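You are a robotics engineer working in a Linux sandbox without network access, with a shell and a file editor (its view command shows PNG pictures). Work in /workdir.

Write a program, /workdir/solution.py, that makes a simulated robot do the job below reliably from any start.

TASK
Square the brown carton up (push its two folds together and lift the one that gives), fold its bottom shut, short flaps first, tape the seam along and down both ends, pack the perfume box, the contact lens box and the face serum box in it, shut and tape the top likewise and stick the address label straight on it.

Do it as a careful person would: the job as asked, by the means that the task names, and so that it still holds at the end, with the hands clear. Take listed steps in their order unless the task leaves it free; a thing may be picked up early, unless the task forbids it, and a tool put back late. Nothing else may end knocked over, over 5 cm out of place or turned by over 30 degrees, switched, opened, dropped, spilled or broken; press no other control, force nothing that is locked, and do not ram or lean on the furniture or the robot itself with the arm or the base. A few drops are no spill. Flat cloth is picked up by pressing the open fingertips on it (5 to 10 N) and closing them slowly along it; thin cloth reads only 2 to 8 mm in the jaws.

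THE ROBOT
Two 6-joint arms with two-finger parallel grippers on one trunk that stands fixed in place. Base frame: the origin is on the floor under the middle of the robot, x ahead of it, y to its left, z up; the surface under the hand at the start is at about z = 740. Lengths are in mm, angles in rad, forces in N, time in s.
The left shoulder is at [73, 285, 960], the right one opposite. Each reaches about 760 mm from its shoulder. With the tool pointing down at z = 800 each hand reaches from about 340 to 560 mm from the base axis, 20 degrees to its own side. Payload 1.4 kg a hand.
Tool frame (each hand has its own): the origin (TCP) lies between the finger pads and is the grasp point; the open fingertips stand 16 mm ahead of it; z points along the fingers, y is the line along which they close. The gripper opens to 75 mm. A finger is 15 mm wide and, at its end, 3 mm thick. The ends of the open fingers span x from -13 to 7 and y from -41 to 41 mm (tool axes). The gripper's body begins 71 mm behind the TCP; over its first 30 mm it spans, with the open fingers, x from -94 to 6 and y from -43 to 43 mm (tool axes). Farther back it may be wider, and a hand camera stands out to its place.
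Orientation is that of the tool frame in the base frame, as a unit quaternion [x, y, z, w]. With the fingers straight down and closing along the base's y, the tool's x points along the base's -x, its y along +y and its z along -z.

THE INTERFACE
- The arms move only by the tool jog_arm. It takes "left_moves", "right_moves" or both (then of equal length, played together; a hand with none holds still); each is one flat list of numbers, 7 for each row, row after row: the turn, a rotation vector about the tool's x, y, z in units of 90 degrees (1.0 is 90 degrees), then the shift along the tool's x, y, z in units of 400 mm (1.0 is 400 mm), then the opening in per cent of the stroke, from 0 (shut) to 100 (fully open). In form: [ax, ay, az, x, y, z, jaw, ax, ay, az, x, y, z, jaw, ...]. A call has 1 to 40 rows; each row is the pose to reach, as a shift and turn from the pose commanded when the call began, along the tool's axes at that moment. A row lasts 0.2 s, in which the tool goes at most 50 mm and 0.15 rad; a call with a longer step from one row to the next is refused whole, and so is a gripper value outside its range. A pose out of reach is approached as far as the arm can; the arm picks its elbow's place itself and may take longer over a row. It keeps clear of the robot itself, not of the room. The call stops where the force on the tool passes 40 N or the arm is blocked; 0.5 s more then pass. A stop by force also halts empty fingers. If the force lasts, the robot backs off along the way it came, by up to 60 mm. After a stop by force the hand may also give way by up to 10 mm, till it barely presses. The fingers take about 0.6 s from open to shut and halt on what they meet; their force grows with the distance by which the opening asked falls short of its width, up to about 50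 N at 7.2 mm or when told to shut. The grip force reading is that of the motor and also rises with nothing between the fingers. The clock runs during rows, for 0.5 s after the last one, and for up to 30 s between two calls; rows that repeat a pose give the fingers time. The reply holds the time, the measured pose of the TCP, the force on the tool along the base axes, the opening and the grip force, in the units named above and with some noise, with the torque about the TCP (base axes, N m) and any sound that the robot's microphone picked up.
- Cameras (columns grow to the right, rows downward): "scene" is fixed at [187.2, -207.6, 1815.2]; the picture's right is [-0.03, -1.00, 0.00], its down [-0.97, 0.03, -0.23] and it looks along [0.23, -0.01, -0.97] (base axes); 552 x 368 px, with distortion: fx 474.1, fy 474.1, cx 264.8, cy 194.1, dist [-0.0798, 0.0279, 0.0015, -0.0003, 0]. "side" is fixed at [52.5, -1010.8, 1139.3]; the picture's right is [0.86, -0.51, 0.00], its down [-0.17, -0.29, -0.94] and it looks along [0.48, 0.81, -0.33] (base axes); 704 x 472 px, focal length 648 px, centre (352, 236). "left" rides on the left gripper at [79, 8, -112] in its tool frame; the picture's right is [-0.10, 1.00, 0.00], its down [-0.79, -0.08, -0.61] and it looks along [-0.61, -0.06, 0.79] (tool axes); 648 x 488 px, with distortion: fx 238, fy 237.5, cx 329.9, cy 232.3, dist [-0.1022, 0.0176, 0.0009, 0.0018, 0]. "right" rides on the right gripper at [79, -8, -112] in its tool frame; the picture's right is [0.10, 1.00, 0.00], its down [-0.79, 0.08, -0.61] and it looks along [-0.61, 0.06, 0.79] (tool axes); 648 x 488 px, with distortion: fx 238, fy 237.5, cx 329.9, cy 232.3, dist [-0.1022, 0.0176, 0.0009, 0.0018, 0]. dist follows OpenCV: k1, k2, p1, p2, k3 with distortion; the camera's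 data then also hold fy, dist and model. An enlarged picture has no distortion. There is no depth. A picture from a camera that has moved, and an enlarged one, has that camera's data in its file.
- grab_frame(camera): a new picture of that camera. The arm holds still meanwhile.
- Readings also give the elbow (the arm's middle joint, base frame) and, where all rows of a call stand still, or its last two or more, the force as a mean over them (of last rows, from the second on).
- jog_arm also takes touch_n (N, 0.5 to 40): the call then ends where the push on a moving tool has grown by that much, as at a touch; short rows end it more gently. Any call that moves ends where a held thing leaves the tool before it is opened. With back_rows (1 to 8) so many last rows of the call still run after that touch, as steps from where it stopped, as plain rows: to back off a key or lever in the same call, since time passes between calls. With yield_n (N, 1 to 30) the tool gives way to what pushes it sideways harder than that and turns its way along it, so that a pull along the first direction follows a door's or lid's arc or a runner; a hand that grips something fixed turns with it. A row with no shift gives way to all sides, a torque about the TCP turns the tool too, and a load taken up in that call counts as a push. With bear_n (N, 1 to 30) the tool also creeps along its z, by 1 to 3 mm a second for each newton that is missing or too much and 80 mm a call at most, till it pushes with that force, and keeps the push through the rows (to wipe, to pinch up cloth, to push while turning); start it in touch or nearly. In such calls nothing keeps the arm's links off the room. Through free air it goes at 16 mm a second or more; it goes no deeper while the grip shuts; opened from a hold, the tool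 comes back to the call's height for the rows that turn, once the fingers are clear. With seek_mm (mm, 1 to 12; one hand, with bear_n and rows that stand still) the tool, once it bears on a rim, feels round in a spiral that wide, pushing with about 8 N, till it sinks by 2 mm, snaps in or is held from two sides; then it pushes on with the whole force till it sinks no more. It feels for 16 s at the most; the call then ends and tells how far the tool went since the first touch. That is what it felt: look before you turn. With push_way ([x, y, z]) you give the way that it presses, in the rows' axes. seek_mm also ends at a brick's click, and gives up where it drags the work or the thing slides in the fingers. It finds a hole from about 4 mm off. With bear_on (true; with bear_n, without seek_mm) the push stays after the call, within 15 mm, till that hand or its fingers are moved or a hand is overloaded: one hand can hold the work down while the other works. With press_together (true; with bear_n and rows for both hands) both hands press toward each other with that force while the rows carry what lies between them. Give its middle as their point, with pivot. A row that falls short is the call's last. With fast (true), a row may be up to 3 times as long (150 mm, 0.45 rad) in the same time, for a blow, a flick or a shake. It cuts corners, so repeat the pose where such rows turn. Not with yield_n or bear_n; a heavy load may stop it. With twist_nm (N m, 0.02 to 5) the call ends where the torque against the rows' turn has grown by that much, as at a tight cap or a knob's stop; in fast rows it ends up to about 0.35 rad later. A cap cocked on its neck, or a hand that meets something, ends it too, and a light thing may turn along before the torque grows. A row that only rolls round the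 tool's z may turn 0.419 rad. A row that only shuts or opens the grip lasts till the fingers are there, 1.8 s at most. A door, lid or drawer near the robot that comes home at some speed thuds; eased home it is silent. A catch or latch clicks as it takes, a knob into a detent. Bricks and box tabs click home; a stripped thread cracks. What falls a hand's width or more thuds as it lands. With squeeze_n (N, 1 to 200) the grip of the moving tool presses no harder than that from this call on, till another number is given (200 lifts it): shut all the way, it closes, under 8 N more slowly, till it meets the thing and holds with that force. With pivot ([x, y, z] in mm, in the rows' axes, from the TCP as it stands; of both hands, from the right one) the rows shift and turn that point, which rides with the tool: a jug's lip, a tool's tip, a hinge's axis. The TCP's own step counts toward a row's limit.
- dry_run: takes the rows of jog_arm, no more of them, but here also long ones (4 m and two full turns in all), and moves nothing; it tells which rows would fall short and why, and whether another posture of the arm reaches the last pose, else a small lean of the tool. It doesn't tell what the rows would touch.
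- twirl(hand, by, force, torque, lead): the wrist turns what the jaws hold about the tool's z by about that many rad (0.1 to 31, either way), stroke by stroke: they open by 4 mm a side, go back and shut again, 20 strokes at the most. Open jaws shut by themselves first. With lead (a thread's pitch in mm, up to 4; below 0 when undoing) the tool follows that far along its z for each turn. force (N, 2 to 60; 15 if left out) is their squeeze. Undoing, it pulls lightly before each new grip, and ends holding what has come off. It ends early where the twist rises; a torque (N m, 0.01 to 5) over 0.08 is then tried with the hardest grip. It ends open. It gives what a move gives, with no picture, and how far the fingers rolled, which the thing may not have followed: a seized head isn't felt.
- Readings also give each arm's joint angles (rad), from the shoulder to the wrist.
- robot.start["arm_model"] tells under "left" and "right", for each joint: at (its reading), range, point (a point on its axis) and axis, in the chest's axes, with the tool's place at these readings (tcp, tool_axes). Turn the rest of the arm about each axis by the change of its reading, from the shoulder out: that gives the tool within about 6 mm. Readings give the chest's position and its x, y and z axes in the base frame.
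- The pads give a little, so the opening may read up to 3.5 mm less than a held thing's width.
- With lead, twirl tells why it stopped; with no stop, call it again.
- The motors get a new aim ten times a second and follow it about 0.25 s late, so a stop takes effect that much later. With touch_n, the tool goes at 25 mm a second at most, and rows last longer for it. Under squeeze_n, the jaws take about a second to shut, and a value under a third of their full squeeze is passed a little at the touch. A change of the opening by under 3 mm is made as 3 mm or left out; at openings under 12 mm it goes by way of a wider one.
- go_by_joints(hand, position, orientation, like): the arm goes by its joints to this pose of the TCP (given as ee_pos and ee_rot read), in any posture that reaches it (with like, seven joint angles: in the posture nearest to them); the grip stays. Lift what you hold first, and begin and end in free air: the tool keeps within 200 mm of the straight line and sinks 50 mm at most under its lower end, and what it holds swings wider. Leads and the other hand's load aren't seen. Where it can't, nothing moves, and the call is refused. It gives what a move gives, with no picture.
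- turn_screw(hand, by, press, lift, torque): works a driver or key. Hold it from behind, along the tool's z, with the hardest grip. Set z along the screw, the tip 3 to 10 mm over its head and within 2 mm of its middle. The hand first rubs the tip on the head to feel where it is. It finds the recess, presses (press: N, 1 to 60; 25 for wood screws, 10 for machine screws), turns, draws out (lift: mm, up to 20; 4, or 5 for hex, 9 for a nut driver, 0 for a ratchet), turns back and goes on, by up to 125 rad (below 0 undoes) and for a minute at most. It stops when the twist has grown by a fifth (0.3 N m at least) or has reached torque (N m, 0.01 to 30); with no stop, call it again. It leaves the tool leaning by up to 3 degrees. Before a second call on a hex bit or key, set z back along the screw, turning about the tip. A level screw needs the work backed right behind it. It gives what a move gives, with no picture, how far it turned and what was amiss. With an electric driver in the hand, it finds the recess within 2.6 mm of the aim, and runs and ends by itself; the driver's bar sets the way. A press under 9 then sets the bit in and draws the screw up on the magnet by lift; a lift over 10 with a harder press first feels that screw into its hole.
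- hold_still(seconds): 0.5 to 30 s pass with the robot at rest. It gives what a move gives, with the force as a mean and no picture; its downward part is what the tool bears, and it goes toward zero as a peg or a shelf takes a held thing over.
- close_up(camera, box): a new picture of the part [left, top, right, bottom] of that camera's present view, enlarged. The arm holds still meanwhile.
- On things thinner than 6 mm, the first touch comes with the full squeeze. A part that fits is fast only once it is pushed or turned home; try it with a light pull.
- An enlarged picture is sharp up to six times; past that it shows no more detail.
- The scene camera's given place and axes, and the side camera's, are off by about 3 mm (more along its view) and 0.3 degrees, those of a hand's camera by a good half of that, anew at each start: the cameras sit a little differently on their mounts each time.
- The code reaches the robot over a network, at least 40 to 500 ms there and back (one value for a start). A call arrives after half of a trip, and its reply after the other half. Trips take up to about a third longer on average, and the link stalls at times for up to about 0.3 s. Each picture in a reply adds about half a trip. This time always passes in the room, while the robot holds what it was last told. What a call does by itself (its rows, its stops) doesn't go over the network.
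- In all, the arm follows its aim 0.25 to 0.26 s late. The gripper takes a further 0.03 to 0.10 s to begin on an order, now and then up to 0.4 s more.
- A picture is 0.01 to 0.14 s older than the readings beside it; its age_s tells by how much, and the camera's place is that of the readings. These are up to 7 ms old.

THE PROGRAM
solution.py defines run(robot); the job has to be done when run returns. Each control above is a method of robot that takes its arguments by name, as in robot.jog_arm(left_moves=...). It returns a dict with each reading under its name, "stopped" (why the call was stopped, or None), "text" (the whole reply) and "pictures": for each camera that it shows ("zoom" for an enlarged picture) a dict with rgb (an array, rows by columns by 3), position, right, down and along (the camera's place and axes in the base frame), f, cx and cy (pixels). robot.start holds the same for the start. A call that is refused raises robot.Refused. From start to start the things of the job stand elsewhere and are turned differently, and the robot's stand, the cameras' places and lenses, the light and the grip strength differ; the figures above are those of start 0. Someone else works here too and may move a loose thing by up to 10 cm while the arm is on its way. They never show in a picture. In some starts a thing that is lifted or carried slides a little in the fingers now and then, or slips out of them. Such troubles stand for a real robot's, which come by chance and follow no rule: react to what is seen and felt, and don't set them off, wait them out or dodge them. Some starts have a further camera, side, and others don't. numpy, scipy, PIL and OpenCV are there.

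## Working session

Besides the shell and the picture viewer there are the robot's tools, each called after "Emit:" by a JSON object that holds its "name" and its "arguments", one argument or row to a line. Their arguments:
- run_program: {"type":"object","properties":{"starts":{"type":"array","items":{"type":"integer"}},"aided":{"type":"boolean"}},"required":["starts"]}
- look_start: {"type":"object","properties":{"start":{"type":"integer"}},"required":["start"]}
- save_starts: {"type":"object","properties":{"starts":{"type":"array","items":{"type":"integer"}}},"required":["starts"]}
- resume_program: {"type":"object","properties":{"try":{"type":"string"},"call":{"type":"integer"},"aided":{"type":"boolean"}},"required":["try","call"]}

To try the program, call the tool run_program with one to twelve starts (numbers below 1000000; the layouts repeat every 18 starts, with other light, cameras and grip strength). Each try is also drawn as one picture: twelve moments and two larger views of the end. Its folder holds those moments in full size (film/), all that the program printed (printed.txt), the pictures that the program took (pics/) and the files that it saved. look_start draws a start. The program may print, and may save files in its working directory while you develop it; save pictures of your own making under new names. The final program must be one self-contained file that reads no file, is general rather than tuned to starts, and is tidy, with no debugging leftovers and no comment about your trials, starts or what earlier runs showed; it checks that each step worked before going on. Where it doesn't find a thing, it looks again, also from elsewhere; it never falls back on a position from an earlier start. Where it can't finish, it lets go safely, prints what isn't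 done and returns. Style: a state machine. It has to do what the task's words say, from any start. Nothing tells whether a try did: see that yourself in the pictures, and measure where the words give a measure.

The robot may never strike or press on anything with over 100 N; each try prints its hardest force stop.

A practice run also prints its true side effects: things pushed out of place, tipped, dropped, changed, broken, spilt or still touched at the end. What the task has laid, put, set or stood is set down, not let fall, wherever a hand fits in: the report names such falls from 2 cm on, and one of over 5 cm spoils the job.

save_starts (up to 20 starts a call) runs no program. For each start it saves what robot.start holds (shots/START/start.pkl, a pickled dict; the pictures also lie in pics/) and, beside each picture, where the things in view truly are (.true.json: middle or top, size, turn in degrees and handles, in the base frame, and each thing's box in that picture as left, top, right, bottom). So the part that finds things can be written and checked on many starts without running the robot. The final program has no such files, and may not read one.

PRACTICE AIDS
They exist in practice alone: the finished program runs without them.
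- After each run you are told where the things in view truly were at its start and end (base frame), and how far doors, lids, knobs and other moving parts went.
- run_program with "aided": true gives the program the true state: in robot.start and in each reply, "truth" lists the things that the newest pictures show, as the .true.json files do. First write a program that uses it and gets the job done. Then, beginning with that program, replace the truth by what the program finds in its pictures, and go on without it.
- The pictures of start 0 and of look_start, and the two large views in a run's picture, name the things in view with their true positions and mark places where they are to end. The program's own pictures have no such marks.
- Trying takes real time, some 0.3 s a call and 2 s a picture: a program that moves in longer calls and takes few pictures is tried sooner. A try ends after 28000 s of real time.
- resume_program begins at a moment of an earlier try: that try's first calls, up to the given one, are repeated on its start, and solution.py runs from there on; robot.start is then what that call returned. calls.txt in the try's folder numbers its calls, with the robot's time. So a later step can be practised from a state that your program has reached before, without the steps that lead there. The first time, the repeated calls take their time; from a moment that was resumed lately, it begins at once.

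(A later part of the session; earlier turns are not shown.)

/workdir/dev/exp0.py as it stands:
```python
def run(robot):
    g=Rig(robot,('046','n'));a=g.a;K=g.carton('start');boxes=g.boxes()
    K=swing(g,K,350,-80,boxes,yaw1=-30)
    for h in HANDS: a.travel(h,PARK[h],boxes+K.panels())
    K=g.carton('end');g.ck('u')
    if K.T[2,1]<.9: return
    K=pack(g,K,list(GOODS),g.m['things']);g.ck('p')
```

```bash
cd /workdir; ls; cat mk.sh; wc -l dev/*.py
```

```text
__pycache__
dev
mk.sh
pics
runs
shots
solution.py
start0
v.py
#!/bin/bash
cd /workdir; cat dev/kin.py dev/cam.py dev/body.py dev/flat.py dev/carton.py dev/arms.py dev/eyes.py dev/moves.py dev/rig.py dev/x_*.py dev/exp0.py > solution.py; python3 -m py_compile solution.py
  228 dev/arms.py
   57 dev/body.py
  153 dev/cam.py
   51 dev/carton.py
   64 dev/exp.py
    7 dev/exp0.py
   87 dev/eyes.py
   35 dev/fake.py
   66 dev/flat.py
  126 dev/kin.py
   13 dev/lab.py
   32 dev/moves.py
   23 dev/off.py
  117 dev/rig.py
  106 dev/rig0.py
   38 dev/x_flip.py
  123 dev/x_fold.py
   32 dev/x_pack.py
   78 dev/x_tape.py
   37 dev/x_turn.py
 1473 total
```

```bash
cd /workdir; cat dev/exp0.py dev/x_turn.py dev/x_pack.py dev/rig.py
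```

```text
def run(robot):
    g=Rig(robot,('046','n'));a=g.a;K=g.carton('start');boxes=g.boxes()
    K=swing(g,K,350,-80,boxes,yaw1=-30)
    for h in HANDS: a.travel(h,PARK[h],boxes+K.panels())
    K=g.carton('end');g.ck('u')
    if K.T[2,1]<.9: return
    K=pack(g,K,list(GOODS),g.m['things']);g.ck('p')
def put_gun(g,G,boxes):
    a=g.a;h=RIGHT;H=g.m['H'];T=G@H;w=(apply(inv(H),(30,0,26)),4*Z)
    a.travel(h,a.exerting(h,shifted(T,50*Z),w),boxes,keep=15);a.move(h,a.exerting(h,shifted(T,6*Z),w),speed=60);g.show('above',[h]);a.move(h,T,speed=20);g.show('down',[h])
    a.grip(h,50);a.load[h]=None;a.move(h,shifted(T,70*Z),speed=60)
def sides(K):
    left=K.T[:3,0]*np.sign(K.T[1,0]);return np.cross(left,Z),left
TIP_CORNERS=np.array([(x,y,16) for x in(-8,5) for y in(-3,3)],float)
def touching(R,way): return TIP_CORNERS[np.argmax(TIP_CORNERS@R.T@way)]
def swing(g,K,x,y,boxes,f=7,hub=35,off=8,yaw1=0):
    a=g.a;far,left=sides(K);yaw0=np.arctan2(far[1],far[0])/DEG;far1=rot(Z,yaw1*DEG)[:,0]
    p0=K.T[:3,3]-hub*Z+off*far;high=TABLE+160;p1=vec(x,y,TABLE+HALF[1]+hub)+off*far1;up=vec(*p0[:2],high);p2=p1-35*far1+25*Z
    seq=[(p0,yaw0,0),(up,yaw0,0),(up,yaw0,0),(up,yaw0,0),(vec(*(p0+p2)[:2]/2,high),(yaw0+yaw1)/2,.5),(vec(*p2[:2],high),yaw1,1),(p2,yaw1,1),(p1,yaw1,1)];end=len(seq)-1
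    def at(h,o,n,gap=0):
        lean,w0,w1,spin=o;p,yaw,s=seq[n];fr,lf=rot(Z,yaw*DEG).T[:2];own=SIDE[h]*lf;way=w0+(w1-w0)*s
        if h==LEFT and n<3: way=spin=0
        d=own*np.cos(way*DEG)-fr*np.sin(way*DEG)
        R=frame(-Z*np.cos(lean*DEG)-d*np.sin(lean*DEG),np.cross(Z,d)*SIDE[h])@rot(Z,spin*DEG*SIDE[h])
        if h==LEFT and n==2: R=rot(lf,-25*DEG)@R
        return placed(R,p+own*(HALF[0]+gap),touching(R,-own+(1e-3*R[:,0] if h==LEFT else 0)))
    ch={};drum=lambda n:[block(*seq[n][0][:2],seq[n][1]*DEG,(280,2*HALF[0],300))]
    for h in HANDS:
        steps=lambda o:[(at(h,o,0,22),boxes+K.panels(),[])]+[(at(h,o,n),boxes,drum(n)) for n in range(end+1)]+[(at(h,o,end,22),boxes,[])]
        slant=lambda o:[at(h,o,n)[:3,0]@rot(Z,seq[n][1]*DEG)[:,1] for n in(3,end)]
        opts=[o for o in choices((48,42,55),(20,30,45),(30,20,45),(0,20)) if abs(sum(np.sign(slant(o))))==2 and min(np.abs(slant(o)))>.2]
        ch[h],v=best(a,h,opts,steps,0,9);log('swing',h,ch[h],v,slant(ch[h]))
    for h in HANDS:
        a.grip(h,0,squeeze_n=200);a.travel(h,at(h,ch[h],0,22),boxes+K.panels(),keep=12)
    def aims(ns,f,gap=0): return {h:[a.exerting(h,at(h,ch[h],n,gap),(TIP,-f*SIDE[h]*rot(Z,seq[n][1]*DEG)[:,1]+(.5*Z if 0<n<end else 0))) for n in ns] for h in HANDS}
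    def tell(tag):
        N=g.carton(tag);log('    ',[np.round(apply(inv(N.T),apply(a.at(h),(-1.5,0,16)))) for h in HANDS],[a.felt(h,TIP) for h in HANDS]);return N
    a.follow(aims([0],0),40);a.follow(aims([0],f),30);tell('squeezed')
    a.follow(aims([1],f),150);tell('lifted');a.follow(aims([2],f),60,.3);tell('tipped');a.follow(aims([3],f),60,.3);a.rest(1);tell('hung');g.pic('side','hung')
    a.follow(aims([4,5],f),80,.4);tell('carried')
    a.follow(aims([6,7],f),50);tell('down')
    a.follow(aims([end],0),40);a.follow(aims([end],0,22),50)
    N=K.copy(standing(x,y,yaw1,1,-1));N.T[2,3]=TABLE+52.2
    return g.carton('free',expect=N)
GOODS={'face serum box':(92,34,34),'contact lens box':(96,44,26),'perfume box':(88,46,36)}
FLOOR=TABLE+2*BOARD
def over(axis,p,pitch,roll=0):
    """tool over p, camera toward axis, its top leaning away from the camera by pitch"""
    across=np.cross(Z,axis);return pose(rot(axis,roll*DEG)@rot(across,-pitch*DEG)@frame(-Z,axis),p)
def pick(g,B,size,boxes,off=30):
    a=g.a;h=LEFT;z=TABLE+max(size[2]-4,22)
    def at(o,up=0):
        pitch,sx,roll=o;axis=sx*B[:3,0];return over(axis,vec(*B[:2,3],z+up)+off*axis,pitch,roll)
    o,v=best(a,h,choices((20,10,0,-10),(1,-1),(0,)),lambda o:[(at(o,u),boxes,[]) for u in(0,70)],size[1]+22,8);log('pick',o,v)
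    a.grip(h,size[1]+22,squeeze_n=200);a.travel(h,at(o,70),boxes+[(B,np.array(size)/2)],keep=15);a.move(h,at(o),speed=70);a.settle({h:at(o)},1);a.grip(h,0,squeeze_n=8);g.show('picked',[h])
    H=inv(at(o))@B;pts=np.array([(x,0,0) for x in np.linspace(-1,1,4)*(size[0]/2-18)])
    a.load[h]=np.column_stack([apply(H,pts),np.full(4,23)]);a.move(h,at(o,70),speed=80);log('weight',a.force(h))
    return z-TABLE,o[0]
def pack(g,K,names,things,off=30):
    a=g.a;h=LEFT;far,left=sides(K);P=[b for k,b in enumerate(K.panels()) if not 4<=k<8]
    def at(across,z,s=off+3): return over(-left,vec(*K.T[:2,3],z)+far*across-left*s,20,10+across*.38)
    top=TABLE+183+42
    for n,(name,across) in enumerate(zip(names,(12,-12,5))):
        size=GOODS[name];t=things[name];B=pose(rot(Z,t['yaw']*DEG),t['centre']);boxes=g.boxes(names[:n+1])
        z,pitch=pick(g,B,size,boxes+K.panels(),off)
        log('room',[(round(clearance(a.balls(h,at(across,u),size[1]+6),P)),round(a.solve(h,at(across,u))[1]/DEG)) for u in(top,880,820,FLOOR+z)])
        a.travel(h,at(across,top),boxes+K.panels(),keep=10);a.settle({h:at(across,top)},1)
        st=a.move(h,at(across,FLOOR+z+15),speed=70);g.pic('scene',f'in{n}');a.move(h,at(across,FLOOR+z),speed=30);g.show('set',[h]);log(st)
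        a.grip(h,size[1]+9,squeeze_n=200);a.load[h]=None
        if n<2:
            e=(-16,20)[n];a.move(h,at(across,FLOOR+58),speed=60);a.grip(h,0);a.move(h,at(e,FLOOR+58),at(e,FLOOR+26),speed=50)
            a.move(h,at(5,FLOOR+26),speed=30,jaws={h:30/.75});a.grip(h,56);g.show('swept',[h]);a.grip(h,48);across=5
        a.move(h,at(across,top),speed=100);a.travel(h,pose(down(0),(300,200,950)),boxes+K.panels(),keep=10)
        N=g.carton('packed');log('   ',[(k[:7],np.round(apply(inv(N.T),v['centre'])),round(v['yaw']-np.arctan2(left[1],left[0])/DEG+90)%180-90,v['tilt']) for k,v in getattr(g,'seen',{}).items() if k in names[:n+1]]);g.zoom('scene',K.T[:3,3],140,f'p{n}')
        K=N;far,left=sides(K)
    return K

import pickle, time, os, glob
np.set_printoptions(precision=1,suppress=True,linewidth=200)
import sys,types
_m=types.ModuleType("sol");sys.modules["sol"]=_m
for _c in(View,Carton): setattr(_m,_c.__name__,_c);_c.__module__="sol"
_log=open('log.txt','w')
def log(*a): print(*a,file=_log,flush=True)
class Spy:
    """counts calls, keeps the truth, logs unusual reply text"""
    def __init__(s,r): s.r=r;s.n=0;s.start=r.start;s.truth=r.start.get('truth',[]);s.Refused=r.Refused;s.t=0
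    def __getattr__(s,k):
        def f(**kw):
            s.n+=1
            r=getattr(s.r,k)(**kw)
            if r.get('truth'): s.truth=r['truth']
            s.t=r.get('time',s.t)
            if k in('jog_arm','hold_still'): s.last={k:v for k,v in r.items() if k not in('pictures','truth')}
            if k in('jog_arm','hold_still','go_by_joints'):
                for l in r['text'].split('\n'):
                    if l.strip() and not l.startswith(('stops so far','left_','right_','time','chest','left joints','right joints')): log(f'   TEXT[{s.n}]',l[:230])
            return r
        return f
_k=[0]
def keep(view,name):
    _k[0]+=1
    im=(view.rgb if hasattr(view,'rgb') else view)[:,:,::-1].copy();cv2.putText(im,name,(5,22),0,.7,(0,255,255),2)
    cv2.imwrite(f'v{_k[0]:03d}_{name}.png',im)
class Rig:
    def __init__(s,robot,resume=None):
        s.r=Spy(robot)
        if resume:
            d=pickle.load(open(glob.glob(f'/workdir/runs/{resume[0]}_*/{resume[1]}.ck')[0],'rb'))
            s.a=Arms.__new__(Arms);s.a.__dict__.update(d['a']);s.a.robot=s.r
            s.e=Eyes.__new__(Eyes);s.e.__dict__.update(d['e']);s.e.robot=s.r;s.e.arms=s.a
            s.r.n,s.m=d['n'],d['m']
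        else:
            s.a=Arms(s.r);s.e=Eyes(s.r,s.a);s.m={}
            if 'side' in robot.start['pictures']: s.m['side']=View(robot.start['pictures']['side'])
    def ck(s,name):
        s.a.rest()
        cut=lambda o:{k:v for k,v in o.__dict__.items() if k not in('robot','arms')}
        pickle.dump(dict(a=cut(s.a),e=cut(s.e),n=s.r.n,m=s.m),open(name+'.ck','wb'));print('CK',name,s.r.n);log('CK',name,s.r.n)
    def show(s,tag,hs=HANDS,F=None):
        for h in hs:
            M=s.a.at(h);C=s.a.aim(h);R=np.eye(3) if F is None else F[:3,:3]
            p=apply(M,TIP) if F is None else apply(inv(F)@M,TIP)
            log(f"{tag} t={s.r.t} {h[0]} tip",p,'dp',(M[:3,3]-C[:3,3])@R,'dr',rotvec(M[:3,:3]@C[:3,:3].T)@R/DEG,'F',s.a.force(h)@R,'gap',s.a.gap(h))
    def joints(s,tag,h):
        a=s.a;q=solve(h,a.raw(h))[0];T,p,ax=chain(h,q);J=np.vstack([np.cross(ax,T[:3,3]-p).T/1000,ax.T])
        tau=J.T@np.r_[a.reading[h+'_wrist_force'],a.reading[h+'_torque']]
        log(tag,h[0],'dq',(q-solve(h,a.sent[h])[0])/DEG,'tau',np.round(tau*100).astype(int))
    def zoom(s,cam,at,r,name=None):
        if cam in HANDS:
            v=s.e.lens[cam];T=s.a.at(cam)@s.e.mount[cam]
        else:
            v=s.m['side'] if cam=='side' else s.e.lens[cam];T=v.T
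        c=v.project(np.array(at,float),T);k=r*v.f[0]/np.linalg.norm(T[:3,3]-at);w,h=v.size
        b=[max(0,c[0]-k*1.5),max(0,c[1]-k),min(w,c[0]+k*1.5),min(h,c[1]+k)]
        if b[2]-b[0]<8 or b[3]-b[1]<8: b=[0,0,w,h]
        p=s.r.close_up(camera=cam,box=[int(x) for x in b])['pictures']['zoom']
        if name: keep(p['rgb'],name)
        return p
    def pic(s,cam,name=None):
        v=s.e.look(cam)
        if name: keep(v,name)
        return v
    def things(s): return {t['name'].replace('brown carton','c'):t for t in s.r.truth}
    def angles(s,tag='',cam='scene'):
        if cam: s.r.grab_frame(camera=cam)
        T=s.things();c=T.get('c',{})
        log(tag,'carton',c.get('centre'),c.get('yaw'),c.get('tilt'),' '.join(sorted(f"{''.join(w[0] for w in k.split()[1:3])}={t['now']:.0f}" for k,t in T.items() if 'now' in t)))
        return T
    def setup(s):
        a,e=s.a,s.e
        boxes=[block(500,0,0,(700,1600,80))]
        for h in HANDS:
            try: a.travel(h,PARK[h],boxes)
            except Trouble as x: log(x);a.travel(OTHER[h],PARK[OTHER[h]],boxes);a.travel(h,PARK[h],boxes)
        v=e.look('scene');C=guess_flat(v);s.m['scene']=v
        C,sh=fit_flat(e.zoom(apply(C,(75,0,10)),190),C);log('flat',C[:3,3],sh)
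        s.m['C']=C;s.m['things']=s.angles('',None);mid=apply(C,(75,0,10))
        for h in HANDS:
            sights=[]
            for T in e.viewpoints(h,mid,boxes):
                a.travel(h,T,boxes);v=e.look(h)
                seen,share,N=fit_camera(v,C)
                if share>0.3: sights.append((v.raw,seen,N));e.calibrate(h,sights)
            log(h,len(sights),e.calibrate(h,sights),a.fix[h][:6]/DEG,a.fix[h][6:])
            a.travel(h,PARK[h],boxes)
    def boxes(s,skip=()):
        out=[]
        for k,t in s.m['things'].items():
            if k in skip or 'size' not in t or 'centre' not in t or k=='c': continue
            out.append((pose(rot(Z,t['yaw']*DEG),t['centre']),np.array(t['size'])/2+0.5))
        if 'red tape gun' not in s.m['things'] and 'gun' not in skip: out.append(block(456,-495,22*DEG,(307,125,58)))
        return out
    def carton(s,tag=None,cams=('scene','side'),expect=None):
        """true carton state from the aid"""
        T={}
        for c in cams: s.r.grab_frame(camera=c);T.update(s.things())
        s.seen=T
        K=s.m['K'].copy() if 'K' in s.m else Carton(np.eye(4))
        N=('front','right','back','left')
        th=[T[k]['now'] for k in('c left wall','c right wall') if k in T]+[180-T[k]['now'] for k in('c back wall',) if k in T]
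        if th: K.skew=np.mean(th)*DEG
        names=['c']+[f'c {n} wall' for n in N[1:]];miss=[]
        for end,w in((BOTTOM,'bottom'),(LID,'top')):
            for i,n in enumerate(N):
                k=f'c {n} {w} flap';names.append(k)
                if k in T: K.flaps[end][i]=T[k]['now']*DEG
                else: miss.append(n[0]+w[0])
        P=[(b[0][:3,3],T[k]['centre']) for b,k in zip(K.copy(np.eye(4)).panels(),names) if k in T]
        A,B=(np.array(x,float) for x in zip(*P));R=Rot.align_vectors(B-B.mean(0),A-A.mean(0))[0].as_matrix()
        K.T=pose(R,B.mean(0)-R@A.mean(0));err=np.abs(apply(K.T,A)-B).max();s.m['K']=K
        if tag is not None: log(f'{tag} t={s.r.t} at',K.T[:3,3],'x',np.round(R[:,0]*100).astype(int),'y',np.round(R[:,1]*100).astype(int),f'skew {K.skew/DEG:.0f} B',np.round(K.flaps[BOTTOM]/DEG).astype(int),'L',np.round(K.flaps[LID]/DEG).astype(int),f'e{err:.0f}',' '.join(miss))
        return K
```

Emit:
{"name": "resume_program", "arguments": {
  "try": "046_start8",
  "call": 448,
  "aided": true
}}

```text
start 8: the program crashed; ended at 588 s after 10 calls; force stops 0; side effects: lp carton right is still touched; lp carton left is still touched; picture: runs/053_start8/film.png
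truly, at the start (base frame, mm): brown carton middle [340.0, -108.0, 742.0], turned -79.0 degrees; perfume box middle [357.0, 194.0, 758.0], turned 119.0 degrees; brown carton inside top [296.0, -117.0, 818.0], turned -79.0 degrees; contact lens box middle [272.0, 184.0, 753.0], turned 95.0 degrees; face serum box middle [526.0, 264.0, 757.0], turned -100.0 degrees; address label middle [535.0, 101.0, 815.0], turned -118.0 degrees; brown carton left wall middle [334.0, -79.0, 748.0], turned to 2.0 degrees (shut 90.0, open 0.0); brown carton left bottom flap middle [251.0, -96.0, 748.0], turned to 0.0 degrees (shut 90.0, open 0.0); brown carton front bottom flap middle [253.0, -126.0, 742.0], turned to 0.0 degrees (shut 90.0, open 0.0); brown carton left top flap middle [417.0, -62.0, 748.0], turned to 0.0 degrees (shut 90.0, open 0.0); brown carton back wall middle [370.0, -255.0, 751.0], turned to 178.0 degrees (shut 90.0, open 0.0); brown carton front top flap middle [427.0, -91.0, 742.0], turned to 0.0 degrees (shut 90.0, open 0.0); brown carton back bottom flap middle [283.0, -273.0, 751.0], turned to 0.0 degrees (shut 90.0, open 0.0); brown carton right wall middle [376.0, -285.0, 744.0], turned to 2.0 degrees (shut 90.0, open 0.0); brown carton right bottom flap middle [293.0, -302.0, 744.0], turned to -0.0 degrees (shut 90.0, open 0.0); brown carton back top flap middle [457.0, -238.0, 751.0], turned to 0.0 degrees (shut 90.0, open 0.0)
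truly, at the end (base frame, mm): brown carton middle [305.0, -196.0, 866.0], turned -48.0 degrees; perfume box middle [357.0, 194.0, 758.0], turned 119.0 degrees; brown carton inside top [362.0, -146.0, 910.0], turned -48.0 degrees; contact lens box middle [272.0, 184.0, 753.0], turned 95.0 degrees; face serum box middle [526.0, 264.0, 757.0], turned -100.0 degrees; address label middle [535.0, 101.0, 815.0], turned -118.0 degrees; brown carton left wall middle [293.0, -67.0, 866.0], turned to 88.6 degrees (shut 90.0, open 0.0); brown carton right wall middle [434.0, -227.0, 866.0], turned to 88.6 degrees (shut 90.0, open 0.0); brown carton right top flap middle [434.0, -227.0, 781.0], turned to 0.1 degrees (shut 90.0, open 0.0); brown carton left top flap middle [293.0, -67.0, 781.0], turned to -0.1 degrees (shut 90.0, open 0.0); brown carton left bottom flap middle [317.0, -96.0, 913.0], turned to 90.2 degrees (shut 90.0, open 0.0); brown carton right bottom flap middle [410.0, -198.0, 912.0], turned to 90.4 degrees (shut 90.0, open 0.0); brown carton back wall middle [422.0, -97.0, 866.0], turned to 91.5 degrees (shut 90.0, open 0.0); brown carton back bottom flap middle [393.0, -123.0, 916.0], turned to 90.3 degrees (shut 90.0, open 0.0); brown carton front bottom flap middle [333.0, -171.0, 916.0], turned to 90.3 degrees (shut 90.0, open 0.0); brown carton back top flap middle [426.0, -93.0, 777.0], turned to -8.4 degrees (shut 90.0, open 0.0)
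truly, parts that move: brown carton left wall turns from 90 (shut) to 0 (open) degrees: 2 at the start, 2 to 88.6 on the way, 88.6 at the end; brown carton left bottom flap turns from 90 (shut) to 0 (open) degrees: 0 at the start, 0 to 90.3 on the way, 90.2 at the end; brown carton front bottom flap turns from 90 (shut) to 0 (open) degrees: 0 at the start, 0 to 90.3 on the way, 90.3 at the end; brown carton left top flap turns from 90 (shut) to 0 (open) degrees: 0 at the start, -0.1 to 0 on the way, -0.1 at the end; brown carton back wall turns from 90 (shut) to 0 (open) degrees: 178 at the start, 91.4 to 178 on the way, 91.5 at the end; brown carton front top flap turns from 90 (shut) to 0 (open) degrees: 0 at the start, 0 to 9 on the way, 9 at the end; brown carton back bottom flap turns from 90 (shut) to 0 (open) degrees: 0 at the start, 0 to 90.3 on the way, 90.3 at the end; brown carton right wall turns from 90 (shut) to 0 (open) degrees: 2 at the start, 2 to 88.6 on the way, 88.6 at the end
Traceback (most recent call last):
  File "solution.py", line 1228, in run
    K=swing(g,K,350,-80,boxes,yaw1=-30)
  File "solution.py", line 1220, in swing
    a.follow(aims([1],f),150);tell('lifted');a.follow(aims([2],f),60,.3);tell('tipped');a.follow(aims([3],f),60,.3);a.rest(1);tell('hung');g.pic('side','hung')
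    ~~~~~~~~^^^^^^^^^^^^^^^^^
  File "solution.py", line 575, in follow
    return self.play(paths, jaws, **options)
           ~~~~~~~~~^^^^^^^^^^^^^^^^^^^^^^^^
  File "solution.py", line 536, in play
    raise Trouble(f"the {hand} hand can't reach that far")
<run_path>.Trouble: the right hand can't reach that far
```

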